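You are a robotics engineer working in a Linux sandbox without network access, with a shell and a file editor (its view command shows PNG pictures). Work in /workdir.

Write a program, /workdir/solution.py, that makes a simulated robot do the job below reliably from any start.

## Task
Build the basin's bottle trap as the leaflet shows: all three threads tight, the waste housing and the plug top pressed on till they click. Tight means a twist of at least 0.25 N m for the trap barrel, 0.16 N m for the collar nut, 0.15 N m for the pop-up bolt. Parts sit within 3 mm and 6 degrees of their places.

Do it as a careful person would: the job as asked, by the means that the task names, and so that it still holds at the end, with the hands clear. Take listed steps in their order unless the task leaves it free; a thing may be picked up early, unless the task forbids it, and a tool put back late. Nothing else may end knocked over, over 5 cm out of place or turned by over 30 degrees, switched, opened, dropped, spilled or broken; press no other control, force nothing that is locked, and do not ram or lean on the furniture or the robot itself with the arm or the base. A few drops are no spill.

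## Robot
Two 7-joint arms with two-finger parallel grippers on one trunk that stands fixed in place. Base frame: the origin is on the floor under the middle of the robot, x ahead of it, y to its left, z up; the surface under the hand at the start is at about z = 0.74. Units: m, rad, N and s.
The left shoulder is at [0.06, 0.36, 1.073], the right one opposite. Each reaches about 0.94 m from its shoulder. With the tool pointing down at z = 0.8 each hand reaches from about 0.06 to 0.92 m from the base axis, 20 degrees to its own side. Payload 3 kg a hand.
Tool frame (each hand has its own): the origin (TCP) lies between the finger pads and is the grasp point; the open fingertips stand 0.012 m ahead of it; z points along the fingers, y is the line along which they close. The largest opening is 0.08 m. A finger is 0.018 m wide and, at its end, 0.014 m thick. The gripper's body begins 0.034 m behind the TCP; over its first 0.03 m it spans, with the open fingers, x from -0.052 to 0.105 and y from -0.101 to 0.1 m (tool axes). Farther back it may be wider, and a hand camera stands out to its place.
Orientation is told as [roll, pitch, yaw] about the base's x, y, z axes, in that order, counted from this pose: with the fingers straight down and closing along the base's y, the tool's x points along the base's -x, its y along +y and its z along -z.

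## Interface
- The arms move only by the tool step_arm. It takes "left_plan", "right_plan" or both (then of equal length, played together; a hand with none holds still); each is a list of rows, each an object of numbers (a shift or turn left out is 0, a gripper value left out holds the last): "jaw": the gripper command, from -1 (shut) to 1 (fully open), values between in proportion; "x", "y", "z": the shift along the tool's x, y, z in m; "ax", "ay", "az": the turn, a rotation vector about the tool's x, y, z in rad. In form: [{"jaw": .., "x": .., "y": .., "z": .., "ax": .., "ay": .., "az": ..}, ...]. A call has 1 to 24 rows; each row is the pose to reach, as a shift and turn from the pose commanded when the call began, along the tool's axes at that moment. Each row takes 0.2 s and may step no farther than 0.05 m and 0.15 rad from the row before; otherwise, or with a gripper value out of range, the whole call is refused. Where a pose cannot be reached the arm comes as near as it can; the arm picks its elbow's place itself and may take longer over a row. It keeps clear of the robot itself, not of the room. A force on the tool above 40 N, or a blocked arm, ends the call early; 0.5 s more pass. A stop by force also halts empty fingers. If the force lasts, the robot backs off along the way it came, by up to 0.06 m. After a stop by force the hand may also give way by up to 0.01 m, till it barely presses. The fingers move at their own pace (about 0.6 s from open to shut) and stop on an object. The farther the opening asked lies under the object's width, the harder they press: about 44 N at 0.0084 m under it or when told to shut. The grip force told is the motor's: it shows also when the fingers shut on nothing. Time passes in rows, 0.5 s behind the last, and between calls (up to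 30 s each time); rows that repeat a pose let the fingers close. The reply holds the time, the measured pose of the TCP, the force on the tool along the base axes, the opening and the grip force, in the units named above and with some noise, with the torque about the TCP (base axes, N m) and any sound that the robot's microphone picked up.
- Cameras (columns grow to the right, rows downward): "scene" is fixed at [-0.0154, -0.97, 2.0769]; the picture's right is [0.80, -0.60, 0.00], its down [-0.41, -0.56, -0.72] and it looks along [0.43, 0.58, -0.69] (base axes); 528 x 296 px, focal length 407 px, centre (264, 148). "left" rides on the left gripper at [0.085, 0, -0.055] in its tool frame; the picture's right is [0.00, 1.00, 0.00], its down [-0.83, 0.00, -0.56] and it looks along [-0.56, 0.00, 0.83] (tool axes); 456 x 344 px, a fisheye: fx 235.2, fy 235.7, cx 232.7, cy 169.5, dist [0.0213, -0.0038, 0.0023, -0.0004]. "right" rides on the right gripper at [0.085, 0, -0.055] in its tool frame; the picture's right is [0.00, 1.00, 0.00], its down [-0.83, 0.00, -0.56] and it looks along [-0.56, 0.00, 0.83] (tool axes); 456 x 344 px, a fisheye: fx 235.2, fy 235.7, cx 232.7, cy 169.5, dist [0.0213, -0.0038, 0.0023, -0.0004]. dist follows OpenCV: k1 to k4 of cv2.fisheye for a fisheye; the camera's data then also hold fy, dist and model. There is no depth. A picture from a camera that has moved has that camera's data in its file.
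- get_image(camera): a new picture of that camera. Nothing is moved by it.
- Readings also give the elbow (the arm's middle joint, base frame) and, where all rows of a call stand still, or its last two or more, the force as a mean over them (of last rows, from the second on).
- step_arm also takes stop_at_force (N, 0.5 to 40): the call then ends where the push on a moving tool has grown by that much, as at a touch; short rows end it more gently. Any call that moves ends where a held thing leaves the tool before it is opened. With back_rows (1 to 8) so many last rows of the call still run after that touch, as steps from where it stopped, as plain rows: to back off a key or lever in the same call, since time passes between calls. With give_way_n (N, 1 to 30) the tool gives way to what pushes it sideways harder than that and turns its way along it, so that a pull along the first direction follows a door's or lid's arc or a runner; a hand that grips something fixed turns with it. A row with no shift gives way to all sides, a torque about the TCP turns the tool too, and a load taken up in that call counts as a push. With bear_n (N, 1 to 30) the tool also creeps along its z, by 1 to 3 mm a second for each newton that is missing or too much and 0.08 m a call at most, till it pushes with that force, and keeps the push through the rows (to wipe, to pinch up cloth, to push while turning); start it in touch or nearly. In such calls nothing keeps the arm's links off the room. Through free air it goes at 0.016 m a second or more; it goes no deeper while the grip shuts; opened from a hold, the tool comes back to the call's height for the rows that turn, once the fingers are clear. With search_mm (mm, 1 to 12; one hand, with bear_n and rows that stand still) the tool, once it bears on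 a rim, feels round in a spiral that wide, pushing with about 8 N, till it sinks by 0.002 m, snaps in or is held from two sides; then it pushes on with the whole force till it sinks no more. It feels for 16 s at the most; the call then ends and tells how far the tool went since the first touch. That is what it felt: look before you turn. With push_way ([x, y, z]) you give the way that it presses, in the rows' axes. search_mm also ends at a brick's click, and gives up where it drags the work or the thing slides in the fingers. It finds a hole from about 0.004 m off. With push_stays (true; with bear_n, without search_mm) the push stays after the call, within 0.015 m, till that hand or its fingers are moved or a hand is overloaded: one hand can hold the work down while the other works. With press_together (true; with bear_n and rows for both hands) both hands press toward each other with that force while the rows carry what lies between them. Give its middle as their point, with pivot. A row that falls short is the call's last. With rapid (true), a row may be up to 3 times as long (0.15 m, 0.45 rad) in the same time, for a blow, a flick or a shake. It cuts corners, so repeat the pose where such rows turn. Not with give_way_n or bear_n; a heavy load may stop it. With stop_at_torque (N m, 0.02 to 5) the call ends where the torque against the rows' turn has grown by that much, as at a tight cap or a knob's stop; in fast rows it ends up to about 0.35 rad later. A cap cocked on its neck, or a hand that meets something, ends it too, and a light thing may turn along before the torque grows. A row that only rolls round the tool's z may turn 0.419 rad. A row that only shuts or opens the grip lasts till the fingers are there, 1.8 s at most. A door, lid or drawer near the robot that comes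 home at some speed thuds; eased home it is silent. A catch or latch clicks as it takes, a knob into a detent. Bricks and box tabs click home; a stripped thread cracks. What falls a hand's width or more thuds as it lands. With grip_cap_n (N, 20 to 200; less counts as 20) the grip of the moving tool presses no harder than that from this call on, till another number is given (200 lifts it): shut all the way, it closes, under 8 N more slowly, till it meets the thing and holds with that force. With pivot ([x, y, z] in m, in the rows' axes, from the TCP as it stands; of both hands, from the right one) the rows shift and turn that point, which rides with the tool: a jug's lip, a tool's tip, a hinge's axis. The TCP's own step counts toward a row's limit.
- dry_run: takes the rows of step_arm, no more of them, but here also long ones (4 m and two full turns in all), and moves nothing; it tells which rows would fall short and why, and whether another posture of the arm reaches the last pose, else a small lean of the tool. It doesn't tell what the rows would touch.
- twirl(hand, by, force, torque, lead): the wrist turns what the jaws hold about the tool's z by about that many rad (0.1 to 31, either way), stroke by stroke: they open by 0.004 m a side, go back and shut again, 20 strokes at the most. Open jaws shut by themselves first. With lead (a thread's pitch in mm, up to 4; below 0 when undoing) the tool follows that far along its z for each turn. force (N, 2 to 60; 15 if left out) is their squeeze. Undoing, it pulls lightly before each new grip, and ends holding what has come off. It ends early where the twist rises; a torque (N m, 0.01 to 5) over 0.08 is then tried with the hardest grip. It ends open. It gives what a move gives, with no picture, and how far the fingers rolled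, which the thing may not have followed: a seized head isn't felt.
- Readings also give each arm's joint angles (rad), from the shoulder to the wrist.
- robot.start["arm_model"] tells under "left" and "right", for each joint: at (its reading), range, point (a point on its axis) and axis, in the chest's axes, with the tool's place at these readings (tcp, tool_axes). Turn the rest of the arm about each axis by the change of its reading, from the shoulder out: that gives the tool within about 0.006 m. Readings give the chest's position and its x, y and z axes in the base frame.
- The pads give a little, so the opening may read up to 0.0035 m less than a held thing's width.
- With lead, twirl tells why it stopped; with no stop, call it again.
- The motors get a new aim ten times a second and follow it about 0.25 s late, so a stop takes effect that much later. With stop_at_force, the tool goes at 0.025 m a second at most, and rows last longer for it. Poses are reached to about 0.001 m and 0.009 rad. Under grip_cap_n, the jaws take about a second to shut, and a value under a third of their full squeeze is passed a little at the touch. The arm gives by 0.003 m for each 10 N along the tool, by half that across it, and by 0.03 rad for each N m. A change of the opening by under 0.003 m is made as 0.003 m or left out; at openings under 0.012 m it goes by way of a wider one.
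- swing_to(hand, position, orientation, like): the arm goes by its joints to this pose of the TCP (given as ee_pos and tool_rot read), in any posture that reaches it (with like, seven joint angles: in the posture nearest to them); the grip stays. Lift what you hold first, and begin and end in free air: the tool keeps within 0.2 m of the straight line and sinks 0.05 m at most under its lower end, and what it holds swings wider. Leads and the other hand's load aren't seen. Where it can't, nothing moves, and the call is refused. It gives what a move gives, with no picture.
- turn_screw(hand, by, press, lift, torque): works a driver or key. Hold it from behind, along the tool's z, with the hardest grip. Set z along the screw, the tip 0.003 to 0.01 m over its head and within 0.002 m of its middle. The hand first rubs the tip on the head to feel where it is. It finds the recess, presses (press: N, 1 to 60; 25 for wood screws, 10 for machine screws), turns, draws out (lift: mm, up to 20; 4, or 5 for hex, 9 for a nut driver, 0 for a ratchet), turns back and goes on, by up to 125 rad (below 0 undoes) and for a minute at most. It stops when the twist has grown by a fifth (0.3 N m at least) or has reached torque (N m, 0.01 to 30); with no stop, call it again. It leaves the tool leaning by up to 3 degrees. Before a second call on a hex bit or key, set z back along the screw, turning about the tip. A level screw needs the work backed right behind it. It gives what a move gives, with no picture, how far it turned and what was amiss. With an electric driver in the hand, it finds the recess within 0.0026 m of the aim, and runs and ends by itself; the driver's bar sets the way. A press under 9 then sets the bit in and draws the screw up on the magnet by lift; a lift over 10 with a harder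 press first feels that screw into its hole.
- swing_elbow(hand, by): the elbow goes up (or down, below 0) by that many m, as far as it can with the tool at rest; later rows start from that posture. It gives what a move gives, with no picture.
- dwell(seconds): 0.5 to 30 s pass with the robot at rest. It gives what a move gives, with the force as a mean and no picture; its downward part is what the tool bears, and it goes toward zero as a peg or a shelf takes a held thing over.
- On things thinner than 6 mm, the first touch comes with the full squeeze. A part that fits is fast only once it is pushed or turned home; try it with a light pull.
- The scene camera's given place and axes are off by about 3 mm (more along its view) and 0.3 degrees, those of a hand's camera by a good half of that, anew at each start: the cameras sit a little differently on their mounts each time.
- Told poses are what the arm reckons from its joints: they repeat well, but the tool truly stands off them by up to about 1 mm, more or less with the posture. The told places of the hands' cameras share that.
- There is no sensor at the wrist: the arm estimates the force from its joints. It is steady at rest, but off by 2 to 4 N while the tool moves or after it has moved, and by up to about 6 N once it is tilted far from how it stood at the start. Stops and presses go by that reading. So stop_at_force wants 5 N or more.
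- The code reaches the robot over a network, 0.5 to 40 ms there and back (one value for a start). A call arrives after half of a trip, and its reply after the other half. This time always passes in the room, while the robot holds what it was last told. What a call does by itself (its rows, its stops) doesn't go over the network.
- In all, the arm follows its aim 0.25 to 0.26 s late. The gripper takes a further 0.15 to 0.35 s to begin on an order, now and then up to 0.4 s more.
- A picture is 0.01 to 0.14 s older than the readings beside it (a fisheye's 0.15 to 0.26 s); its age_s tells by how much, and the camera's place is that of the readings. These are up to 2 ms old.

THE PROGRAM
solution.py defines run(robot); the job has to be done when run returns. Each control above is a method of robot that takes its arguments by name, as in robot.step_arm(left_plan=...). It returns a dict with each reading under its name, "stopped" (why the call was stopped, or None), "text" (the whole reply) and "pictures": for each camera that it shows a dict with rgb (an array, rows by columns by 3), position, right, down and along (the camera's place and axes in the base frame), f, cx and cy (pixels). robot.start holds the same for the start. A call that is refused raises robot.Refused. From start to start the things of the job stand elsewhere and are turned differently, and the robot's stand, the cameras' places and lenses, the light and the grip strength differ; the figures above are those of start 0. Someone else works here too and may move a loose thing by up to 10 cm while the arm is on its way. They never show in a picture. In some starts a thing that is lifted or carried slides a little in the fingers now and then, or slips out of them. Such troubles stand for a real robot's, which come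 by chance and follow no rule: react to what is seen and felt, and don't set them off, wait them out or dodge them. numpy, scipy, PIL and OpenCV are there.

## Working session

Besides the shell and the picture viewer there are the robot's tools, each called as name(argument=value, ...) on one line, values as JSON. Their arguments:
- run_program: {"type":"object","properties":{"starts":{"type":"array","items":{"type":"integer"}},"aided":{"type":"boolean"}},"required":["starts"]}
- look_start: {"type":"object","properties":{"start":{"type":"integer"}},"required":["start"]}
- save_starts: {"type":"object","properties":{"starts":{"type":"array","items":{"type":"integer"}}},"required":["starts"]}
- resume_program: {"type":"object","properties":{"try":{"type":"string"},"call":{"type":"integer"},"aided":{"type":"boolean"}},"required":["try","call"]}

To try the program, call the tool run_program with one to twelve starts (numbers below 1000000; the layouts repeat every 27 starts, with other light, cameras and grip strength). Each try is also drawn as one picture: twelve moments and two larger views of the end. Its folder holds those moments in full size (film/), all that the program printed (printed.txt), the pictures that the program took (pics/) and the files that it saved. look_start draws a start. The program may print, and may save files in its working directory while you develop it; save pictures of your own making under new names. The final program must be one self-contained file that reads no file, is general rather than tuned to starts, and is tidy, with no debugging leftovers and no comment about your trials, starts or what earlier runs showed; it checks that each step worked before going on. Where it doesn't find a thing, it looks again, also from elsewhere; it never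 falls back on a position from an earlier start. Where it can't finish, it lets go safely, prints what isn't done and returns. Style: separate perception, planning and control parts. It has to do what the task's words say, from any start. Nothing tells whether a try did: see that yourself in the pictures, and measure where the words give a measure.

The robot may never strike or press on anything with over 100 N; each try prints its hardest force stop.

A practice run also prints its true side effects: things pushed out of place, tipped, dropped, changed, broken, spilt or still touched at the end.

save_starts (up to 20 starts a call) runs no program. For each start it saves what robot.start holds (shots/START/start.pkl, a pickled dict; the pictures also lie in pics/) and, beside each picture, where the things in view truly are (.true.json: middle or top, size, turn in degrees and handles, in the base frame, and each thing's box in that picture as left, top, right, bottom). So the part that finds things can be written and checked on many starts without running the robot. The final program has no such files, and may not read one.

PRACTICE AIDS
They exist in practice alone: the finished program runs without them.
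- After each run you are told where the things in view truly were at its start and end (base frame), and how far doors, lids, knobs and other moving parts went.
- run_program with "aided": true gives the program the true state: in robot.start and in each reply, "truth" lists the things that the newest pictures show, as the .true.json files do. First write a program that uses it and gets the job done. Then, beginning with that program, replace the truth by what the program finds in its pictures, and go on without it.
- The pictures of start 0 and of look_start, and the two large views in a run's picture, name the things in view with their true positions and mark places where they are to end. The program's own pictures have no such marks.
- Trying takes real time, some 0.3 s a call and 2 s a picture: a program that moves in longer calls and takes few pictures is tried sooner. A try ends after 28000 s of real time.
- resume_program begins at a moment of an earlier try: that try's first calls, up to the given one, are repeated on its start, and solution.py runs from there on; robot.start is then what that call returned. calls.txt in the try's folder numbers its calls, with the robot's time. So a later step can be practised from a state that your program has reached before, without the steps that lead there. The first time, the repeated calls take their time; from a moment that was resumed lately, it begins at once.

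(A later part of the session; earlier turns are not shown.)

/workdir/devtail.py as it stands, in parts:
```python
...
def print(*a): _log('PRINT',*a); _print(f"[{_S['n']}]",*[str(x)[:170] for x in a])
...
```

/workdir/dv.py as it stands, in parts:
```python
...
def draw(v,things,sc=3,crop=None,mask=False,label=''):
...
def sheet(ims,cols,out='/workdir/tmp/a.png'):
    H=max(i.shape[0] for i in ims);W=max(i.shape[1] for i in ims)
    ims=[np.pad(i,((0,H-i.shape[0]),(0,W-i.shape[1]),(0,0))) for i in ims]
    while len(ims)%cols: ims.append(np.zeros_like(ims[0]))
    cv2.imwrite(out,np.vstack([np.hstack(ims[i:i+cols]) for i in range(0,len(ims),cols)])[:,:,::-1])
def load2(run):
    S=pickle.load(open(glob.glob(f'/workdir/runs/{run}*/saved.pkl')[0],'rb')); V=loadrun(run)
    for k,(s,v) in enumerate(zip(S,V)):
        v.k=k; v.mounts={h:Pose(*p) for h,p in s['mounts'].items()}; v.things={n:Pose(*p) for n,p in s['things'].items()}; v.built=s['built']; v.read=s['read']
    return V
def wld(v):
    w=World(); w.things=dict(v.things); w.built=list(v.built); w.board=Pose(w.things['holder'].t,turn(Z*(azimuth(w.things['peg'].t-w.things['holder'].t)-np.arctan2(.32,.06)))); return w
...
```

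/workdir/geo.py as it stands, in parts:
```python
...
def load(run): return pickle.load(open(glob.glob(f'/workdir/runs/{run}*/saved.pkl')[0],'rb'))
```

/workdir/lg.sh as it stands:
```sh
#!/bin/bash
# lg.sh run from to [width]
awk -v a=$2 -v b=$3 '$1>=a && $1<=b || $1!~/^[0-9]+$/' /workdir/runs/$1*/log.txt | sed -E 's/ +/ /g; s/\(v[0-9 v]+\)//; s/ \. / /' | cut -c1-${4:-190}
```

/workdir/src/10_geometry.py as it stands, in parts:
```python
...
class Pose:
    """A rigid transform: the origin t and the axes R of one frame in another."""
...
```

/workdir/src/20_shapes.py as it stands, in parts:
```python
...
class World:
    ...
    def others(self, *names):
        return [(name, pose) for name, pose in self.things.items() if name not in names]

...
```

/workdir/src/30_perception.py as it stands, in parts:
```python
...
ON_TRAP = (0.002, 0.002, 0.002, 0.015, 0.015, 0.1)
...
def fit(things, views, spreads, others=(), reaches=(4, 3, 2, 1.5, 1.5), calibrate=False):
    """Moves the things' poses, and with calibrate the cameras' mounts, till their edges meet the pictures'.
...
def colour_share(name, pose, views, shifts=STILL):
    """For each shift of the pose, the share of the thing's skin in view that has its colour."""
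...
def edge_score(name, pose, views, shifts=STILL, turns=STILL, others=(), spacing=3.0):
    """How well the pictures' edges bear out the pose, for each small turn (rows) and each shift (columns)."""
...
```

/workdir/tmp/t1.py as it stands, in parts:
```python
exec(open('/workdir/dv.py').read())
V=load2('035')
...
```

```bash
cd /workdir && cat src/30_perception.py
```

```text
# ======================================================================
# Perception
# ======================================================================

SURE, DOUBTFUL = 0.56, 0.36
TINTED = ("green", "blue", "red", "brass")
STILL = np.zeros((1, 3))
# How far a fit may shift and turn a thing: a loose one, one on its floor, one that rests level there,
# one on the trap, and one on the trap whose height is known.
FREE = (0.004, 0.004, 0.004, 0.15, 0.15, 0.15)
GROUNDED = (0.004, 0.004, 0.0002, 0.05, 0.05, 0.15)
FLAT = (0.004, 0.004, 0.0002, 0.002, 0.002, 0.15)
ON_TRAP = (0.002, 0.002, 0.002, 0.015, 0.015, 0.1)
AT_HEIGHT = (0.002, 0.002, 0.0003, 0.01, 0.01, 0.1)


class View:
    """A hand camera's picture with the camera's model and the hand's pose."""

    BINS = 12

    def __init__(self, picture, hand, tool, opening, mounts):
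        self.hand, self.tool, self.opening, self.mounts = hand, tool, opening, mounts
        u, _, v = np.linalg.svd(np.array([picture["right"], picture["down"], picture["along"]], float).T)
        self.told = Pose(picture["position"], u @ v)
        self.focal = np.array([picture["f"], picture.get("fy", picture["f"])])
        self.centre = np.array([picture["cx"], picture["cy"]])
        self.distortion = np.r_[picture["dist"][::-1], 1.0]
        image = cv2.GaussianBlur(np.asarray(picture["rgb"], np.float32), (0, 0), 0.6)
        self.size = image.shape[:2]
        self.open_to = self._sight_range()
        sample = image[self.open_to > 1][::5] + 10
        image /= np.median(sample / sample.mean(axis=1, keepdims=True), axis=0)
        red, green, blue = np.moveaxis(image, 2, 0)
        self.light = (red + green + blue) / 3
        self.warm, self.leafy = (red - blue) / (3 * self.light + 30), (green - (red + blue) / 2) / (3 * self.light + 30)
        self._kept = {}

    @property
    def camera(self):
        return self.told @ self.mounts[self.hand]

    def seen_from(self, frame):
        """The same view in another frame."""
        view = copy.copy(self)
        view.told, view.tool = frame.inverse() @ self.told, frame.inverse() @ self.tool
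        return view

    def project(self, points):
        p = self.camera.local(points)
        aside = np.sqrt(p[..., 0] ** 2 + p[..., 1] ** 2) + 1e-12
        angle = np.minimum(np.arctan2(aside, p[..., 2]), 1.6)
        scale = angle * np.polyval(self.distortion, angle * angle) / aside
        return p[..., :2] * scale[..., None] * self.focal + self.centre

    def slopes(self, points):
        """How the pixels move with the points: one 3 by 2 matrix a point."""
        return (self.project(points[:, None] + 1e-5 * np.eye(3)) - self.project(points)[:, None]) / 1e-5

    def _sight_range(self):
        """For each pixel, how far the view is free of the hand itself."""
        free = np.full(self.size, 9.0, np.float32)
        half = self.opening / 2
        blocks = [[(-0.01, 0.019, y, y + 0.021, -0.06, -0.035)] for y in np.arange(-0.105, 0.1, 0.021)]
        for side in (-1, 1):
            pad = (-0.009, 0.009, side * half, side * (half + 0.013), -0.007, 0.012)
            knuckle = (-0.008, 0.008, side * (half + 0.005), side * (half + 0.016), -0.012, -0.005)
            root = (-0.008, 0.008, side * (half + 0.016), side * (half + 0.03), -0.04, -0.028)
            blocks += [[pad], [knuckle, root]]
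        for boxes in blocks:
            corners = self.tool(np.array([(x, y, z) for b in boxes for x in b[:2] for y in b[2:4] for z in b[4:]]))
            hull = cv2.convexHull(np.rint(self.project(corners)).astype(np.int32))
            cv2.fillConvexPoly(free, hull, float(np.linalg.norm(corners - self.camera.t, axis=1).min()))
        v, u = np.indices(self.size)
        free[np.hypot((u - self.centre[0]) / self.focal[0], (v - self.centre[1]) / self.focal[1]) > 1.1] = 0
        free[[0, -1]], free[:, [0, -1]] = 0, 0
        return cv2.erode(free, np.ones((5, 5), np.uint8))

    def spots(self, points):
        """The flat index of each point's pixel, and whether the camera sees that far there."""
        pixels = (self.project(points) + 0.5).astype(np.int32)
        index = pixels[..., 1].clip(0, self.size[0] - 1) * self.size[1] + pixels[..., 0].clip(0, self.size[1] - 1)
        ray = points - self.camera.t
        return index, self.open_to.take(index) ** 2 > np.einsum("...i,...i", ray, ray)

    def shows(self, points):
        return self.spots(points)[1]

    def _keep(self, key, make):
        if key not in self._kept:
            self._kept[key] = make()
        return self._kept[key]

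    def features(self, tinted):
        """The picture's channels, weighted for a thing that stands out by its hue or by its brightness."""
        weights = (0.25, 150, 150) if tinted else (1, 60, 60)
        return self._keep(("features", tinted),
                          lambda: np.dstack([self.light, self.warm, self.leafy]) * np.float32(weights))

    def edge_maps(self, tinted):
        """How much each pixel's neighbourhood looks like an edge, for each direction of the edge's normal."""
        def make():
            gx, gy = (cv2.Sobel(self.features(tinted), cv2.CV_32F, *order) / 8 for order in ((1, 0), (0, 1)))
            xx, xy, yy = (gx * gx).sum(axis=2), (gx * gy).sum(axis=2), (gy * gy).sum(axis=2)
            strength, angle = np.sqrt(xx + yy), 0.5 * np.arctan2(2 * xy, xx - yy)
            v, u = np.indices(self.size, np.float32)
            sure = np.clip((strength - 1.5) / (8 if tinted else 5), 0, 1)
            for side in (-1, 1):
                sure *= strength >= cv2.remap(strength, u + side * np.cos(angle), v + side * np.sin(angle),
                                              cv2.INTER_LINEAR)
            layers = [sure * np.maximum(np.cos(2 * angle - 2 * np.pi * k / self.BINS), 0) ** 3
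                      for k in range(self.BINS)]
            maps = np.array([cv2.GaussianBlur(cv2.dilate(layer, np.ones((3, 3))), (0, 0), 0.8) for layer in layers])
            return (maps - 0.7 * np.roll(maps, self.BINS // 2, axis=0)).astype(np.float16)
        return self._keep(("edges", tinted), make)

    def colour_map(self, colour):
        """Which pixels may belong to a thing of this colour."""
        def make():
            warm, leafy = self.warm, self.leafy
            neutral = (np.abs(warm) < 0.09) & (np.abs(leafy) < 0.035)
            return {"green": leafy > 0.06, "blue": warm < -0.12, "red": (leafy < -0.05) & (warm > 0.06),
                    "brass": (warm > 0.13) & (leafy > 0.005), "wood": (warm > 0.08) & (np.abs(leafy) < 0.035),
                    "white": neutral & (self.light > 115), "black": self.light < 70, "neutral": neutral}[colour]
        return self._keep(colour, make)

    def find_edges(self, pixels, normals, reach, tinted):
        """The offset of the likeliest edge along each normal and how clear it is."""
        offsets = np.arange(-reach - 1, reach + 1.01, 0.5)
        along = normals[:, ::-1] * (1, -1)
        profile = 0
        for aside in (-1, 0, 1):
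            at = (pixels + aside * along)[:, None] + offsets[:, None] * normals[:, None]
            profile += cv2.remap(self.features(tinted), at.astype(np.float32), None, cv2.INTER_CUBIC) / 3
        slope = np.linalg.norm(profile[:, 2:] - profile[:, :-2], axis=2)
        low, mid, high = slope[:, :-2], slope[:, 1:-1], slope[:, 2:]
        offsets = offsets[2:-2]
        merit = ((mid >= low) & (mid > high)) * np.sqrt(mid) * np.exp(-0.7 * (offsets / reach) ** 2)
        n, best = np.arange(len(pixels)), merit.argmax(axis=1)
        low, mid, high = low[n, best], mid[n, best], high[n, best]
        fine = 0.25 * (high - low) / np.maximum(2 * mid - low - high, 1e-3)
        return offsets[best] + np.clip(fine, -0.5, 0.5), (merit[n, best] > 0) * np.clip((mid - 1.5) / 8, 0, 1)


class Contour:
    """The edges of a thing that a view should show."""

    def __init__(self, view, name, pose, others=(), spacing=3.0, clipped=True):
        shape, eye = SHAPES[name], view.camera.t
        distance = np.linalg.norm(pose(shape.middle) - eye)
        stride = max(1, int(round(spacing * distance / view.focal[0] / Lathe.STEP)))
        points, tangents, weights, places = shape.edges(pose.local(eye), stride)
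        points, tangents = pose(points), tangents @ pose.R.T
        seen = view.shows(points) if clipped else np.ones(len(points), bool)
        for other, place in others:
            if other != name:
                seen &= ~SHAPES[other].hides(place.local(points), place.local(eye))
        self.points, self.places, self.tinted = points[seen], places[seen], shape.colour in TINTED
        self.pixels, self.slopes = view.project(self.points), view.slopes(self.points)
        along = np.einsum("ni,nij->nj", tangents[seen], self.slopes)
        self.weights = weights[seen] * np.minimum(np.linalg.norm(along, axis=1) * distance / view.focal[0], 1)
        self.normals = unit(along[:, ::-1] * (1, -1))
        angles = np.arctan2(self.normals[:, 1], self.normals[:, 0])
        self.layers = np.rint(angles / np.pi * View.BINS).astype(int) % View.BINS * view.open_to.size


def fit(things, views, spreads, others=(), reaches=(4, 3, 2, 1.5, 1.5), calibrate=False):
    """Moves the things' poses, and with calibrate the cameras' mounts, till their edges meet the pictures'.

    spreads holds, for each thing, how far its shift and turn may lie off the first guess, by base axes.
    Returns the new poses and, for each thing, the share of its edges that were found.
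    """
    names, poses, mounts = list(things), dict(things), views[0].mounts
    size, first_mount = 6 * (len(names) + len(HANDS)), 6 * len(names)
    mount_spread = [0.002, 0.002, 0.003, 0.003, 0.003, 0.003] if calibrate else [1e-9] * 6
    stiffness = np.r_[np.concatenate([spreads[n] for n in names]), np.tile(mount_spread, len(HANDS))] ** -2.0
    drift = np.zeros(size)
    if calibrate:
        drift[first_mount:] = np.concatenate([np.r_[mounts[h].t, turn_of(mounts[h].R)] for h in HANDS])
    for reach in reaches:
        blocks = []
        for k, name in enumerate(names):
            middle = poses[name](SHAPES[name].middle)
            for view in views:
                contour = Contour(view, name, poses[name], [*poses.items(), *others])
                if len(contour.points) < 6:
                    continue
                offset, clear = view.find_edges(contour.pixels, contour.normals, reach, name == "bolt")
                push = np.einsum("nij,nj->ni", contour.slopes, contour.normals)
                row, camera, m = np.zeros((len(push), size)), view.camera, first_mount + 6 * HANDS.index(view.hand)
                row[:, 6 * k:6 * k + 6] = np.c_[push, np.cross(contour.points - middle, push)]
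                row[:, m:m + 6] = -np.c_[push @ camera.R, np.cross(contour.points - camera.t, push) @ camera.R]
                blocks.append((row, offset, contour.weights * clear, contour.weights, np.full(len(push), k)))
        if not blocks:
            return poses, dict.fromkeys(names, 0.0)
        rows, offsets, weights, wanted, owners = (np.concatenate(column) for column in zip(*blocks))
        step = np.zeros(size)
        for width in (reach, reach / 2, reach / 3, reach / 3):
            trust = weights / (1 + ((offsets - rows @ step) / width) ** 2) ** 2
            step = np.linalg.solve((rows.T * trust) @ rows + np.diag(stiffness),
                                   rows.T @ (trust * offsets) - stiffness * drift)
        drift += step
        for name, change in zip(names, step.reshape(-1, 6)):
            poses[name] = poses[name].turned(change[3:], poses[name](SHAPES[name].middle)).shifted(change[:3])
        if calibrate:
            for hand, change in zip(HANDS, step[first_mount:].reshape(-1, 6)):
                mounts[hand] = mounts[hand] @ Pose(change[:3], turn(change[3:]))
    met = np.minimum(2 * weights, wanted) * np.exp(-0.5 * ((offsets - rows @ step) / 0.7) ** 2)
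    return poses, {n: met[owners == k].sum() / (wanted[owners == k].sum() + 3) for k, n in enumerate(names)}


def colour_share(name, pose, views, shifts=STILL):
    """For each shift of the pose, the share of the thing's skin in view that has its colour."""
    shape, matching, in_view = SHAPES[name], 0, 1
    for view in views:
        eye = pose.local(view.camera.t)
        points = shape.skin[(unit(eye - shape.skin) * shape.normals).sum(axis=1) > 0.4]
        points = points[np.linspace(0, len(points) - 1, 24).astype(int)]
        index, seen = view.spots(pose(points[~shape.hides(points, eye)]) + shifts[:, None])
        matching += (seen & view.colour_map(shape.colour).take(index)).sum(axis=1)
        in_view += seen.sum(axis=1)
    return matching / in_view


def edge_score(name, pose, views, shifts=STILL, turns=STILL, others=(), spacing=3.0):
    """How well the pictures' edges bear out the pose, for each small turn (rows) and each shift (columns)."""
    middle, turns = pose(SHAPES[name].middle), Rotation.from_rotvec(turns).as_matrix()
    found, sought, whole = 0, 0, 1e-9
    for view in views:
        contour = Contour(view, name, pose, others, spacing, clipped=False)
        turned = np.einsum("kij,nj->kni", turns, contour.points - middle) + middle
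        index, seen = view.spots(turned[:, None] + shifts[:, None])
        found += (seen * view.edge_maps(contour.tinted).take(index + contour.layers)) @ contour.weights
        sought, whole = sought + seen @ contour.weights, max(whole, contour.weights.sum())
    return found / (sought + 0.15 * whole)


def colour_factor(share):
    return np.clip(share / 0.4 - 0.4, 0, 1)


def lattice(steps, counts):
    """Vectors that are sums of whole multiples of the steps, up to the counts either way."""
    multiples = np.stack(np.meshgrid(*[np.arange(-n, n + 1) for n in counts]), axis=-1)
    return multiples.reshape(-1, len(counts)) @ np.array(steps)


def sharpen(name, pose, views, others, shift, twist):
    """Tries poses round a guess, twice and finer the second time; shift and twist are the first steps."""
    for scale, spacing in ((1.0, 7.0), (0.4, 5.0)):
        turns = lattice(pose.R.T * twist * scale, (2, 2, 0) if SHAPES[name].round else (2, 1, 1))
        shifts = lattice(np.eye(3) * shift * scale, (3, 3, 2) if scale == 1 else (2, 2, 2))
        score = edge_score(name, pose, views, shifts, turns, others, spacing)
        score *= 1 - 0.01 * np.linalg.norm(turns, axis=1)[:, None] / twist
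        k, m = np.unravel_index(score.argmax(), score.shape)
        pose = pose.turned(turns[k], pose(SHAPES[name].middle)).shifted(shifts[m])
    return pose


def settle(name, guess, views, others, spread=FREE, known=False):
    """Fits one thing from a guess. Returns how well the pictures bear the result out, and the pose.

    The colour counts less for a thing that is known to be there, since the hand may shade it.
    """
    poses, met = fit({name: guess}, views, {name: spread}, others, (3, 2.5, 2, 1.5, 1.5))
    pose = poses[name]
    edges = max(edge_score(name, pose, views, others=others)[0, 0], 0)
    colour = max(colour_factor(colour_share(name, pose, views)[0]), 0.7 * known)
    if SHAPES[name].round:
        pose = Pose(pose.t, axes_from(pose.axis, guess.R[:, 0]))
    return float(np.sqrt(met[name] * edges * colour)), pose


def refit(name, guess, views, world):
    """Fits a loose part near where it was last seen, and sets it on its floor if the pictures allow that."""
    shape, others = SHAPES[name], world.others(name)
    starts = (guess, sharpen(name, guess, views, others, 0.002, 0.06))
    score, pose = max((settle(name, start, views, others, known=True) for start in starts), key=lambda found: found[0])
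    middle, level = pose(shape.middle), nearest_rest(name, pose)
    sight = sum(unit(middle - view.camera.t) for view in views)
    choices = [(level, FLAT)] * int(shape.round and pose.gap(Pose(R=level))[1] < 0.2) + [(pose.R, GROUNDED)]
    for R, spread in choices:
        rest = Pose(middle - R @ shape.middle, R)
        lift = (world.floor(rest(shape.skin), -0.002) - rest(shape.skin)[:, 2]).max()
        if -0.006 < lift < 0.012:
            found = settle(name, rest.shifted(lift * sight / min(sight[2], -0.5)), views, others, spread, known=True)
            if found[0] > (0.75 if lift > 0.002 else 0.9) * score:
                return found
    return score, pose


def fit_held(name, guess, view):
    """A held part's pose in the tool frame: near the guess, unless the picture clearly shows that it has slid.

    Between the pads it can only slide downward and swing about them.
    """
    downward = -view.tool.R[2] * (1, 0, 1)
    pads = Pose(PAD_CENTRE * Z, axes_from(downward, np.cross(Y, downward)))
    views, guess = [view.seen_from(view.tool @ pads)], pads.inverse() @ guess
    across = 0.001 if name in RINGS else 0.0004
    best = settle(name, guess, views, (), (0.0007, across, 0.0007, 10 * across, 0.03, 0.008), known=True)
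    if best[0] < 0.7:
        shifts = lattice([0.001 * X, 0.001 * Z], (2, 12)) + 0.008 * Z
        swung = [guess.turned(angle * Y, 0 * Z) for angle in np.arange(-0.9, 0.91, 0.05)]
        scores = np.array([edge_score(name, pose, views, shifts)[0] for pose in swung])
        k, m = np.unravel_index(scores.argmax(), scores.shape)
        spread = (0.0005, across, 0.002, 10 * across, 0.05, 0.008)
        slid = settle(name, swung[k].shifted(shifts[m]), views, (), spread, known=True)
        if slid[0] > 1.2 * best[0]:
            best = slid
    return best[0], pads @ best[1]


def fit_on_trap(name, views, world):
    """Fits a part that should sit on the trap's axis, at any height that it may have there and turned any way."""
    step, others = STEPS[name], world.others(name)
    shifts = lattice([0.001 * X, 0.001 * Y, Z], (2, 2, 0))
    shifts = np.concatenate([shifts + z * Z for z in np.arange(0, step.entry - step.seat + 0.003, 0.0015)])
    seat = world.place_for(name, step.seat)
    guesses = [seat] if SHAPES[name].round else spun(seat, np.arange(0, 2 * np.pi, 0.07))
    scores = np.array([edge_score(name, guess, views, shifts, others=others)[0] for guess in guesses])
    k, m = np.unravel_index(scores.argmax(), scores.shape)
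    starts = [guesses[k], guesses[k].shifted(shifts[m])]
    best = max((settle(name, start, views, others, ON_TRAP, known=True) for start in starts), key=lambda found: found[0])
    if best[0] < SURE:
        for start in (starts[1], starts[1].at_height(BOARD_Z + step.entry)):
            askew = settle(name, sharpen(name, start, views, others, 0.003, 0.16), views, others, known=True)
            if askew[0] > 1.25 * best[0]:
                best = askew
    return best


def thread_ripple(pose, view):
    """How strongly the picture ripples with the pitch of the bolt's thread at the bolt's foot."""
    heights = np.arange(0.002, 0.0105, 0.0001)
    bearings = azimuth(pose.local(view.camera.t)) + np.linspace(-0.9, 0.9, 13)
    points = pose(np.array([[0.004 * heading(b) + z * Z for z in heights] for b in bearings]))
    seen = view.shows(points) & ~SHAPES["bolt"].hides(pose.local(points).reshape(-1, 3),
                                                      pose.local(view.camera.t)).reshape(points.shape[:2])
    if seen.mean() < 0.5:
        return np.nan
    light = np.log(cv2.remap(view.light, view.project(points).astype(np.float32), None, cv2.INTER_CUBIC) + 20)
    light -= cv2.blur(light, (int(round(THREADS["bolt"].pitch / 0.0001)) | 1, 1))
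    weights = seen * np.hanning(len(heights))
    waves = np.exp(2j * np.pi * np.outer(heights, np.linspace(0.92, 1.08, 5)) / THREADS["bolt"].pitch)
    lines = (light * weights) @ waves / weights.sum()
    return 100 * max(np.abs(np.exp(1j * lag * bearings) @ lines).max() for lag in np.arange(-3, 3.1, 0.5))


def end_for_end(name, pose):
    return pose.turned(np.pi * pose.R[:, 0], pose(SHAPES[name].middle))


def best_views(views, point, count):
    """The nearest of the views that have the point in their picture."""
    near = [v for v in views if between(unit(point - v.camera.t), v.camera.axis) < 1.0]
    return sorted(near, key=lambda v: np.linalg.norm(point - v.camera.t) + 0.1 * (not v.shows(point)))[:count]


def resting_poses(name, tilt):
    """The thing's poses on a floor at height 0 with its middle over the origin, for a tilt in degrees."""
    shape, level = SHAPES[name], tilt in (0, 180)
    rolls = (0,) if shape.round or level else (np.pi / 2 - 0.19, 0.19 - np.pi / 2)
    for yaw in np.linspace(0, 2 * np.pi, 1 if shape.round and level else 24, endpoint=False):
        for roll in rolls:
            R = turn(yaw * Z) @ turn(np.radians(tilt) * Y) @ turn(roll * Z)
            middle = R @ shape.middle
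            yield Pose([-middle[0], -middle[1], -(shape.skin @ R[2]).min()], R)


def nearest_rest(name, pose):
    """The axes nearest to the pose's with which a part stands or lies on a level floor."""
    up = pose.R[2]
    ups = [rest.R[2] for tilt in set(RESTS[name]) & {0, 90, 180} for rest in resting_poses(name, tilt)]
    if SHAPES[name].round:
        ups = [np.hypot(u[0], u[1]) * heading(azimuth(up)) + u[2] * Z for u in ups]
    best = max(ups, key=lambda u: u @ up)
    return pose.R @ turn(unit(np.cross(best, up)) * between(best, up))


def is_possible(name, pose, world):
    """Whether a thing could rest so: on the floor, and not within another."""
    skin = pose(SHAPES[name].skin)
    above, near = skin[:, 2] - world.floor(skin, -0.004), skin[:, 2] - world.floor(skin, 0.004)
    if above.min() < -0.006 or near.min() > 0.012:
        return False
    return all((SHAPES[other].distance(place.local(skin)) < -0.001).mean() < 0.03
               for other, place in world.others(name))


def patches(name, rest, views, world, low, high):
    """Splits the bounds into patches: a centre, its views and the shifts from it at which the colour fits.

    Patches with much of the thing's colour on the board come first.
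    """
    counts = np.ceil((high - low) / 0.11).astype(int)
    size, found = (high - low) / counts, []
    step = 0.003 if SHAPES[name].round and abs(rest.axis[2]) > 0.99 else 0.005
    grid = lattice([step * X, step * Y], (size / 2 / step + 1).astype(int))
    for index in np.ndindex(*counts):
        centre = np.r_[low + (np.array(index) + 0.5) * size, BOARD_Z]
        near = best_views(views, centre, 3)
        if near:
            shifts = grid + (world.floor(centre + grid) - BOARD_Z)[:, None] * Z
            share = colour_share(name, rest.shifted(centre), near, shifts)
            for other, _ in world.others(name):
                share *= np.linalg.norm((centre + shifts - world.middle(other))[:, :2], axis=1) > 0.022
            if share.max() > 0.22:
                hope = (share ** 4 * np.where(shifts[:, 2] < -0.004, 0.02, 1)).sum()
                found.append((hope, centre, near, shifts[share > 0.22]))
    return [patch[1:] for patch in sorted(found, key=lambda patch: -patch[0])]


def guesses_in(name, rests, patch):
    """The likeliest poses in a patch, with their scores."""
    centre, near, shifts = patch
    found = []
    for rest in rests:
        pose = rest.shifted(centre)
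        score = edge_score(name, pose, near, shifts, spacing=5.0)[0] * colour_factor(colour_share(name, pose, near, shifts))
        for _ in range(2):
            best = score.argmax()
            found.append((score[best], pose.shifted(shifts[best])))
            score = score * (np.linalg.norm(shifts - shifts[best], axis=1) > 0.015)
    return sorted(found, key=lambda guess: -guess[0])[:4]


def search(name, views, world, low, high, tilts=None, enough=SURE):
    """Looks for a thing that rests with its middle within the bounds. Returns the best score and pose."""
    best, others = (0.0, None), world.others(name)
    for tilt in tilts or RESTS[name]:
        rests = list(resting_poses(name, tilt))
        todo, guesses = patches(name, rests[0], views, world, low, high), []
        while todo:
            count = len(todo) if len(rests) == 1 else 1 if best[0] == 0 and len(todo) > 12 else 3
            guesses += [guess for patch in todo[:count] for guess in guesses_in(name, rests, patch)]
            todo, guesses = todo[count:], sorted(guesses, key=lambda guess: -guess[0])
            for _ in range(6 if len(rests) == 1 or not todo else 2):
                if not guesses or guesses[0][0] < max(0.07, 0.25 * best[0]):
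                    break
                guess = guesses.pop(0)[1]
                near = best_views(views, guess(SHAPES[name].middle), 4)
                score, pose = settle(name, sharpen(name, guess, near[:3], others, 0.003, 0.16), near, others)
                if score > best[0] and is_possible(name, pose, world):
                    best = (score, pose)
            if best[0] > enough:
                return best
    return best


def find_board(views, low, high):
    """The board's pose, from the holder in its middle and its outline; None if it isn't seen."""
    score, holder = search("holder", views, World(), low, high, (0,))
    if score < 0.3:
        return None
    guesses = [Pose([*holder.t[:2], BOARD_Z], turn(yaw * Z)) for yaw in np.arange(-0.6, 0.6, 0.008)]
    board = max(guesses, key=lambda guess: edge_score("board", guess, views)[0, 0])
    board = fit({"board": board}, views, {"board": [0.002, 0.002, 1e-6, 1e-6, 1e-6, 0.02]})[0]["board"]
    return Pose([*holder.t[:2], BOARD_Z], board.R)


def calibrate(views, world):
    """Corrects the cameras' mounts, and the world's things with them, from views of them from many sides."""
    spreads = {name: FLAT if name in ("holder", "base") else FREE for name in world.things}
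    things = {name: pose for name, pose in world.things.items() if name not in ("peg", "socket")}
    things = fit(things, views, spreads, reaches=(6, 5, 4, 3, 2, 1.5), calibrate=True)[0]
    world.things.update(things)
    world.set_board(Pose(things["holder"].t, world.board.R).at_height(BOARD_Z))
```

```bash
cd /workdir && cat dv.py && ./lg.sh 036_start1/ 60 110 2>/dev/null | head -5; awk '$1>=70 && $1<=110' runs/036_start1/log.txt | sed -E 's/ +/ /g' | cut -c1-200 | head -50
```

```text
import glob,pickle,numpy as np,cv2
def build(upto='99'):
    return ''.join(open(f).read() for f in sorted(glob.glob('/workdir/src/*.py')) if f.split('/')[-1][:2]<=upto)
exec(compile(build(),'built','exec'))
TN={'hair sieve':'sieve','base seal':'seal','dip tube':'tube','tube washer':'washer','waste gasket':'gasket','strainer flange':'flange','trap barrel':'barrel','collar nut':'nut','waste housing':'housing','pop-up bolt':'bolt','plug top':'plug','trap base':'base','grey draining board':'holder'}
def rpy2R(r): return Rotation.from_euler('xyz',r).as_matrix()@np.diag([-1.,1,-1])
def tpose(t):
    n=TN[t['name']]; s=SHAPES[n]; c=np.array(t['centre']); y=np.radians(t['yaw'])
    if n=='holder': return Pose([c[0],c[1],BOARD_Z])
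    if t['tilt']>60:
        a=heading(y-np.pi/2)*(-1 if n=='bolt' else 1); ti=np.radians(t['tilt']); a=a*np.sin(ti)+Z*np.cos(ti); R=axes_from(a,heading(y))
    else: R=axes_from(Z,heading(y))
    off=s.middle+(0.0175*X if n=='barrel' else 0)
    P=Pose(c-R@off,R)
    if t['tilt']==0 and abs(P.t[2]-BOARD_Z)<0.0012: P.t[2]=BOARD_Z
    return P
def loadrun(run):
    S=pickle.load(open(glob.glob(f'/workdir/runs/{run}*/saved.pkl')[0],'rb')); mounts={h:Pose() for h in HANDS}; out=[]
    for s in S:
        h=s['cam']
        if h=='scene': continue
        r=s['read']; v=View(s['pic'],h,Pose(r[h+'_ee_pos'],rpy2R(r[h+'_tool_rot'])),r[h+'_width'],mounts)
        v.name=s['name']; v.rgb=s['pic']['rgb']; v.raw={TN[t['name']]:t for t in (s['truth'] or []) if t['name'] in TN}; v.truth={k:tpose(t) for k,t in v.raw.items()}; out.append(v)
    return out
def draw(v,things,sc=3,crop=None,mask=False,label=''):
    im=np.ascontiguousarray(v.rgb).copy()
    if mask: im[v.open_to<1]=(im[v.open_to<1]*0.7+np.array([60,0,60])).astype(np.uint8)
    im=cv2.resize(im,None,fx=sc,fy=sc,interpolation=cv2.INTER_CUBIC)
    for n,p in things.items():
        c=Contour(v,n,p,things.items())
        for q,w in zip(c.pixels,c.weights):
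            cv2.circle(im,tuple(np.rint(((q+0.5)*sc-0.5)*16).astype(int)),16,(255,0,0) if w>0.4 else (255,0,255),-1,cv2.LINE_AA,4)
    if crop is not None:
        c,r=crop; u=((v.project(c)+0.5)*sc).astype(int); r=int(r*sc); im=np.pad(im,((r,r),(r,r),(0,0)))
        u=np.clip(u,0,np.array(im.shape[1::-1])-2*r); im=im[u[1]:u[1]+2*r,u[0]:u[0]+2*r]
    im=np.ascontiguousarray(im[::-1,::-1]); cv2.putText(im,label,(4,16),0,0.55,(255,255,0),2); return im
def sheet(ims,cols,out='/workdir/tmp/a.png'):
    H=max(i.shape[0] for i in ims);W=max(i.shape[1] for i in ims)
    ims=[np.pad(i,((0,H-i.shape[0]),(0,W-i.shape[1]),(0,0))) for i in ims]
    while len(ims)%cols: ims.append(np.zeros_like(ims[0]))
    cv2.imwrite(out,np.vstack([np.hstack(ims[i:i+cols]) for i in range(0,len(ims),cols)])[:,:,::-1])
def load2(run):
    S=pickle.load(open(glob.glob(f'/workdir/runs/{run}*/saved.pkl')[0],'rb')); V=loadrun(run)
    for k,(s,v) in enumerate(zip(S,V)):
        v.k=k; v.mounts={h:Pose(*p) for h,p in s['mounts'].items()}; v.things={n:Pose(*p) for n,p in s['things'].items()}; v.built=s['built']; v.read=s['read']
    return V
def wld(v):
    w=World(); w.things=dict(v.things); w.built=list(v.built); w.board=Pose(w.things['holder'].t,turn(Z*(azimuth(w.things['peg'].t-w.things['holder'].t)-np.arctan2(.32,.06)))); return w
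def byname(V,*ns): return [next(v for v in V if int(v.name)==n) for n in ns]
def start_of(run):
    return pickle.load(open(sorted(glob.glob(f'/workdir/runs/{run}*/state*.pkl'))[0],'rb'))['start']
def fp(x): return f'<{x.t[0]*1000:.1f} {x.t[1]*1000:.1f} {x.t[2]*1000:.1f} t{np.degrees(x.tilt):.1f} x{np.degrees(azimuth(x.R[:,0])):.0f}>'
 72 117 travel left <739.1 -30.4 887.0 t173.5 x30>
 75 120 fit_held sieve <-6.6 -0.4 60.5 t173.5 x60> v18 -> (0.4625 <-5.6 -0.7 61.6 t174.1 x60>) d[0.001, -0.0004, 0.001] a0.010 mid[0.7393, -0.0293, 0.8538] TRUTH [0.738, -0.031, 0.852] t1 y56.0 
 75 120 aim_at base (v17 v18) ((sieve <741.0 -30.3 825.6 t0.4 x-76>) (sieve <739.6 -29.2 824.8 t0.7 x-30>)) -> True <740.0 -29.3 748.1 t0.1 x-0>TRUTH [0.74, -0.03, 0.776] t0 y-90.0 
 75 120 lower left <739.6 -30.2 822.4 t174.1 x30> 0.04345 0.003
 76 123 feel left <739.6 -30.2 868.8 t174.1 x30> -> 0.0004719 at<739.8 -29.8 868.7 t173.9 x30> F[1.4, -1.7, 0.1] 
 77 127 feel left <739.6 -30.2 818.4 t174.1 x30> 0.003 -> 0.0006213 at<739.9 -30.1 818.9 t174.3 x30> F[2.1, -1.3, -0.7] 
 77 127 let_go left 0.0125
 80 130 look_at [0.7399, -0.0292, 0.81] 0.13 2 (v19)
 80 130 travel left <738.7 -24.8 864.0 t162.0 x105> 0.08
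 84 135 fit_on_trap sieve (v19 v20) . -> (0.3272 <738.7 -29.9 751.3 t0.2 x-0>) mid[0.7388, -0.0298, 0.7803] TRUTH [0.739, -0.03, 0.781] t0 y57.0 
 84 135 look_at [0.7399, -0.0292, 0.81] 0.13 4 (v19 v20)
 84 135 travel left <735.5 -28.0 864.0 t162.0 x165> 0.08
 87 139 travel left <746.1 -18.6 862.8 t180.0 x-120> 0.08
 90 143 fit_on_trap sieve (v19 v20 v21 v22) . -> (0.2664 <738.8 -29.9 751.2 t0.1 x0>) mid[0.7387, -0.0299, 0.7802] TRUTH [0.739, -0.03, 0.781] t0 y57.0 
 90 143 PRINT While fitting the sieve: the sieve does not sit right on the trap
 90 143 recover
 90 143 look_at [0.7399, -0.0292, 0.81] 0.13 3 ()
 90 143 travel left <746.1 -18.6 862.8 t180.0 x-120> 0.08
 93 146 travel left <729.3 -23.1 862.8 t180.0 x-30> 0.08
 97 155 travel left <733.8 -39.9 862.8 t180.0 x60> 0.08
 100 159 fit_on_trap sieve (v23 v24 v25) . -> (0.2616 <738.7 -30.1 751.1 t0.2 x-0>) mid[0.7388, -0.0301, 0.7801] TRUTH [0.739, -0.03, 0.781] t0 y57.0 
 100 159 find sieve [0.7399, -0.0292, 0.7895]
 100 159 look_at [0.7399, -0.0292, 0.778] 0.25
 100 159 travel left <754.1 23.7 930.2 t180.0 x75> 0.08
 103 162 travel left <687.0 -15.0 930.2 t180.0 x165> 0.08
 106 166 search sieve (v26 v27) . [0.6099, -0.1592] [0.8699, 0.1008] -> (0 None) 
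 106 166 travel right <704.0 -60.0 941.0 t161.9 x180> 0.08
 106 166 _leave left
 108 170 swing left <520.0 450.0 1000.0 t180.0 x180> [-0.031, -0.1427, -0.1607, 2.4294, -0.0302, 0.8535, -0.1702]
```

```bash
cd /workdir && cat > tmp/t.py <<'E'
exec(open('/workdir/dv.py').read())
ims=[]
for run,ks in (('036_start1/',(19,20,21,22)),('036_start19',None),('036_start4',None)):
    V=load2(run.rstrip('/')+('' if run[-1]!='/' else '/../'+run.rstrip('/')) ) if False else None
import glob
def L(run):
    S=pickle.load(open(f'/workdir/runs/{run}/saved.pkl','rb'))
    return S
E
sed -i "s#glob.glob(f'/workdir/runs/{run}\*/saved.pkl')\[0\]#f'/workdir/runs/{run}/saved.pkl'#g; s#/workdir/runs/{run}\*/state#/workdir/runs/{run}/state#" dv.py
sed -i 's#/workdir/runs/$1\*/log.txt#/workdir/runs/$1/log.txt#' lg.sh
grep -h "fit_on_trap sieve" runs/036_*/log.txt | sed -E 's/ +/ /g' | cut -c1-110 | awk 'NR%1==0' | head -60
cat > tmp/t.py <<'E'
exec(open('/workdir/dv.py').read())
V=load2('036_start1'); ims=[]
for k in (19,20,21,22):
    v=V[k]; P=Pose([0.7388,-0.0299,0.7515]); w=wld(v); w.things['sieve']=P
    ims.append(draw(v,{},3,(P.t+0.045*Z,65)))
for k in (19,20,21,22):
    v=V[k]; ims.append(draw(v,{'sieve':P,'base':v.things['base']},3,(P.t+0.045*Z,65)))
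    poses,met=fit({'sieve':P},[v],{'sieve':ON_TRAP},w.others('sieve'),(3,2.5,2,1.5,1.5))
    print(met,edge_score('sieve',P,[v],others=w.others('sieve')),colour_share('sieve',P,[v]))
sheet(ims,4)
E
python tmp/t.py
```

```text
 87 139 fit_on_trap sieve (v21 v22) . -> (0.3958 <739.5 69.9 752.8 t0.3 x-0>) mid[0.7396, 0.07, 0.7818] TRUTH 
 84 135 fit_on_trap sieve (v19 v20) . -> (0.3272 <738.7 -29.9 751.3 t0.2 x-0>) mid[0.7388, -0.0298, 0.7803] TR
 90 143 fit_on_trap sieve (v19 v20 v21 v22) . -> (0.2664 <738.8 -29.9 751.2 t0.1 x0>) mid[0.7387, -0.0299, 0.7
 100 159 fit_on_trap sieve (v23 v24 v25) . -> (0.2616 <738.7 -30.1 751.1 t0.2 x-0>) mid[0.7388, -0.0301, 0.780
 80 125 fit_on_trap sieve (v19 v20) . -> (0.3861 <741.3 -29.0 751.6 t0.2 x0>) mid[0.7414, -0.0291, 0.7806] TRU
 81 132 fit_on_trap sieve (v19 v20) . -> (0.4521 <741.0 -29.8 751.5 t0.2 x0>) mid[0.7409, -0.0298, 0.7805] TRU
 129 201 fit_on_trap sieve (v29 v30) . -> (0.4277 <789.2 -31.0 752.3 t0.1 x-0>) mid[0.7892, -0.031, 0.7813] TR
 84 135 fit_on_trap sieve (v19 v20) . -> (0.3329 <790.1 69.6 752.2 t0.1 x0>) mid[0.7901, 0.0697, 0.7812] TRUTH
 90 143 fit_on_trap sieve (v19 v20 v21 v22) . -> (0.3249 <790.2 69.5 752.3 t0.2 x0>) mid[0.7902, 0.0696, 0.781
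 100 157 fit_on_trap sieve (v23 v24 v25) . -> (0.3055 <789.9 69.3 751.8 t0.3 x-0>) mid[0.79, 0.0694, 0.7808] T
 136 198 fit_on_trap sieve (v32 v33) . -> (0.3182 <738.0 -29.3 751.3 t0.3 x-0>) mid[0.7379, -0.0293, 0.7803] T
 143 211 fit_on_trap sieve (v32 v33 v34 v35) . -> (0.3424 <738.1 -29.4 751.3 t0.3 x0>) mid[0.7379, -0.0294, 0.
 153 227 fit_on_trap sieve (v36 v37 v38) . -> (0.3851 <738.0 -29.5 751.3 t0.3 x0>) mid[0.7378, -0.0295, 0.7803
 124 171 fit_on_trap sieve (v30 v31) . -> (0.2614 <739.6 69.5 752.0 t0.3 x-0>) mid[0.7397, 0.0696, 0.781] TRUT
 130 179 fit_on_trap sieve (v30 v31 v32 v33) . -> (0.3128 <739.8 69.7 751.9 t0.4 x-0>) mid[0.7399, 0.0699, 0.7
 140 195 fit_on_trap sieve (v34 v35 v36) . -> (0.2808 <739.9 69.6 751.7 t0.1 x-0>) mid[0.7399, 0.0696, 0.7807]
 102 162 fit_on_trap sieve (v24 v25) . -> (0.4151 <739.5 -30.2 750.9 t0.2 x0>) mid[0.7395, -0.0301, 0.7799] TR
 80 128 fit_on_trap sieve (v19 v20) . -> (0.4528 <738.4 -30.6 751.7 t0.0 x0>) mid[0.7384, -0.0306, 0.7807] TRU
 89 147 fit_on_trap sieve (v21 v22) . -> (0.5032 <739.9 -29.5 751.2 t0.1 x0>) mid[0.7398, -0.0295, 0.7802] TRU
 144 222 fit_on_trap sieve (v34 v35) . -> (0.3901 <740.0 -31.3 751.8 t0.4 x-0>) mid[0.7401, -0.0311, 0.7808] T
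{'sieve': np.float64(0.4958322987407152)} [[0.27668094]] [0.61904762]
{'sieve': np.float64(0.5428180236877662)} [[0.17907978]] [0.22222222]
{'sieve': np.float64(0.41606240656630106)} [[0.10581764]] [0.13043478]
{'sieve': np.float64(0.44099758081060036)} [[0.15779109]] [0.29411765]
```

View /workdir/tmp/a.png

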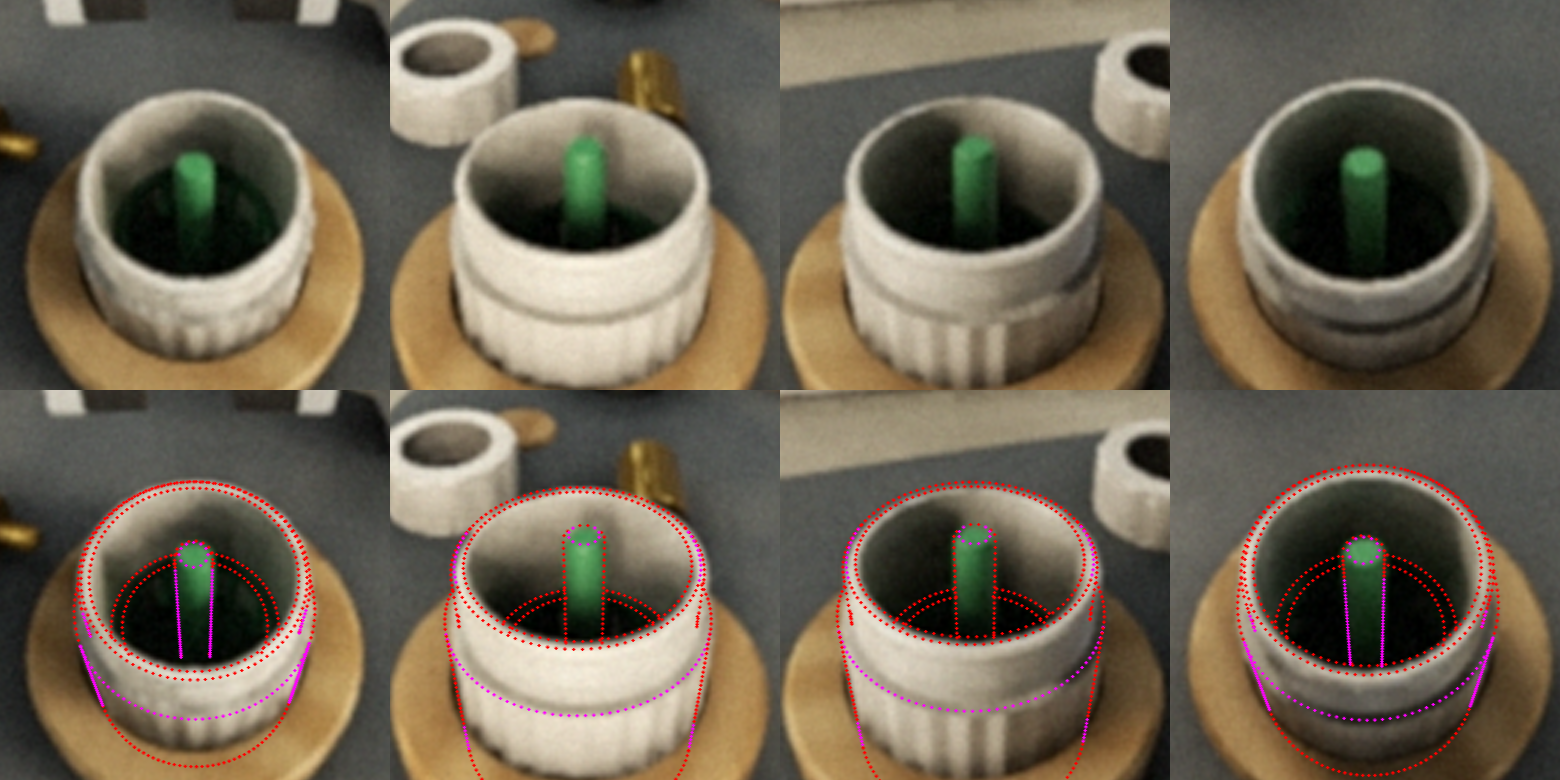

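```bash
cd /workdir && for p in seal washer gasket; do grep "fit_on_trap $p" runs/036_*/log.txt | sed -E 's/ +/ /g; s#runs/036_##; s#/log.txt##; s/fit_on_trap//; s/mid.*TRUTH//' | cut -c1-130; done
```

```text
start0: 149 218  seal (v35 v36) . -> (0.6445 <740.4 69.6 790.7 t0.3 x0>)  [0.741, 0.07, 0.792] t0 y-117.0 
start10: 115 177  seal (v26 v27) . -> (0.6169 <740.4 -31.0 790.4 t0.0 x0>)  [0.74, -0.031, 0.792] t0 y-74.0 
start11: 113 178  seal (v26 v27) . -> (0.644 <740.2 -30.0 788.9 t0.1 x0>)  [0.741, -0.03, 0.792] t0 y-60.0 
start15: 160 246  seal (v36 v37) . -> (0.5161 <793.1 -31.3 789.7 t0.5 x-0>)  [0.791, -0.031, 0.792] t0 y-93.0 
start2: 196 288  seal (v46 v47) . -> (0.7081 <738.7 -30.6 796.2 t12.4 x0>)  [0.739, -0.03, 0.8] t14 y-78.0 
start2: 212 308  seal (v49 v50) . -> (0.6868 <739.5 -31.3 795.0 t15.5 x2>)  [0.739, -0.03, 0.8] t13 y-77.0 
start2: 232 332  seal (v52 v53) . -> (0.6233 <739.6 -31.0 788.4 t0.2 x-0>)  [0.74, -0.03, 0.792] t0 y-75.0 
start4: 134 208  seal (v31 v32) . -> (0.6123 <739.9 -30.3 788.3 t0.2 x-0>)  [0.74, -0.03, 0.792] t0 y-16.0 
start5: 117 184  seal (v26 v27) . -> (0.702 <739.0 -31.9 795.7 t14.6 x0>)  [0.739, -0.031, 0.799] t13 y-76.0 
start5: 137 214  seal (v29 v30) . -> (0.5322 <738.3 -30.2 789.0 t0.1 x-0>)  [0.739, -0.03, 0.792] t0 y-74.0 
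start6: 120 191  seal (v28 v29) . -> (0.635 <739.8 -29.9 788.8 t0.1 x0>)  [0.74, -0.03, 0.792] t0 y-94.0 
start8: 176 270  seal (v41 v42) . -> (0.6196 <740.0 -31.1 790.0 t0.2 x-0>)  [0.74, -0.031, 0.792] t0 y-78.0 
start0: 411 611  washer (v75 v76) . -> (0.506 <741.1 70.7 864.9 t0.2 x-0>)  [0.74, 0.07, 0.87] t0 y70.0 
start10: 887 1254  washer (v72 v73 v74) . -> (0.349 <741.0 -30.8 866.3 t0.1 x0>)  [0.808, 0.021, 0.751] t180 y-171.0 
start10: 928 1309  washer (v84 v85) . -> (0.3803 <740.5 -31.1 865.1 t0.0 x-0>)  [0.74, -0.031, 0.905] t163 y-177.0 
start15: 501 776  washer (v80 v81) . -> (0.5054 <788.2 -31.2 866.5 t0.0 x0>)  [0.789, -0.03, 0.87] t0 y-135.0 
start2: 446 668  washer (v83 v84) . -> (0.482 <738.8 -29.3 900.2 t21.9 x2>)  [0.741, -0.031, 0.905] t21 y165.0 
start2: 453 682  washer (v83 v84 v85 v86) . -> (0.4705 <739.1 -29.5 899.7 t21.8 x3>)  [0.741, -0.031, 0.905] t21 y165.0 
start2: 463 700  washer (v87 v88 v89) . -> (0.5176 <739.0 -29.5 900.6 t19.3 x2>)  [0.741, -0.031, 0.905] t21 y165.0 
start2: 470 712  washer (v90 v91) . -> (0.4388 <739.7 -28.7 901.3 t20.3 x3>)  [0.741, -0.031, 0.905] t21 y165.0 
start2: 476 721  washer (v90 v91 v92 v93) . -> (0.4869 <739.0 -29.6 900.9 t20.2 x0>)  [0.741, -0.031, 0.905] t21 y165.0 
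start2: 505 758  washer (v99 v100) . -> (0.435 <738.1 -28.0 866.1 t0.1 x-0>)  [0.739, -0.029, 0.87] t0 y172.0 
start4: 420 668  washer (v80 v81) . -> (0.5167 <740.4 -29.3 893.3 t0.1 x0>)  [0.74, -0.03, 0.902] t12 y64.0 
start4: 442 697  washer (v83 v84) . -> (0.4972 <740.3 -30.2 866.0 t0.2 x0>)  [0.74, -0.03, 0.87] t0 y64.0 
start5: 379 614  washer (v66 v67) . -> (0.4214 <740.0 -31.2 866.3 t0.0 x0>)  [0.74, -0.03, 0.87] t0 y161.0 
start6: 334 530  washer (v61 v62) . -> (0.465 <739.1 -30.5 866.0 t0.1 x0>)  [0.739, -0.031, 0.87] t0 y-174.0 
start8: 416 630  washer (v85 v86) . -> (0.4539 <740.3 -31.5 868.9 t0.1 x0>)  [0.74, -0.031, 0.879] t11 y108.0 
start8: 434 655  washer (v88 v89) . -> (0.4603 <740.8 -31.9 867.3 t0.1 x0>)  [0.74, -0.031, 0.87] t0 y108.0 
start0: 681 1008  gasket (v115 v116) . -> (0.8139 <740.7 68.5 929.1 t0.0 x-0>)  [0.74, 0.07, 0.933] t0 y-86.0 
start10:1500 2174  gasket (v162 v163) . -> (0.8343 <742.9 -30.0 929.0 t0.9 x-0>)  [0.742, -0.03, 0.933] t0 y-89.0 
start15: 806 1265  gasket (v124 v125) . -> (0.7943 <793.0 -31.1 929.4 t0.6 x-0>)  [0.791, -0.031, 0.933] t0 y155.0 
start4: 721 1084  gasket (v115 v116) . -> (0.8357 <740.4 -27.9 929.3 t0.4 x-0>)  [0.74, -0.029, 0.933] t0 y-91.0 
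start5: 642 996  gasket (v106 v107) . -> (0.7682 <740.3 -32.1 928.9 t0.2 x-0>)  [0.741, -0.031, 0.933] t0 y-90.0 
start6: 592 911  gasket (v99 v100) . -> (0.8223 <739.3 -30.5 929.1 t0.6 x-0>)  [0.74, -0.03, 0.933] t0 y-90.0 
```

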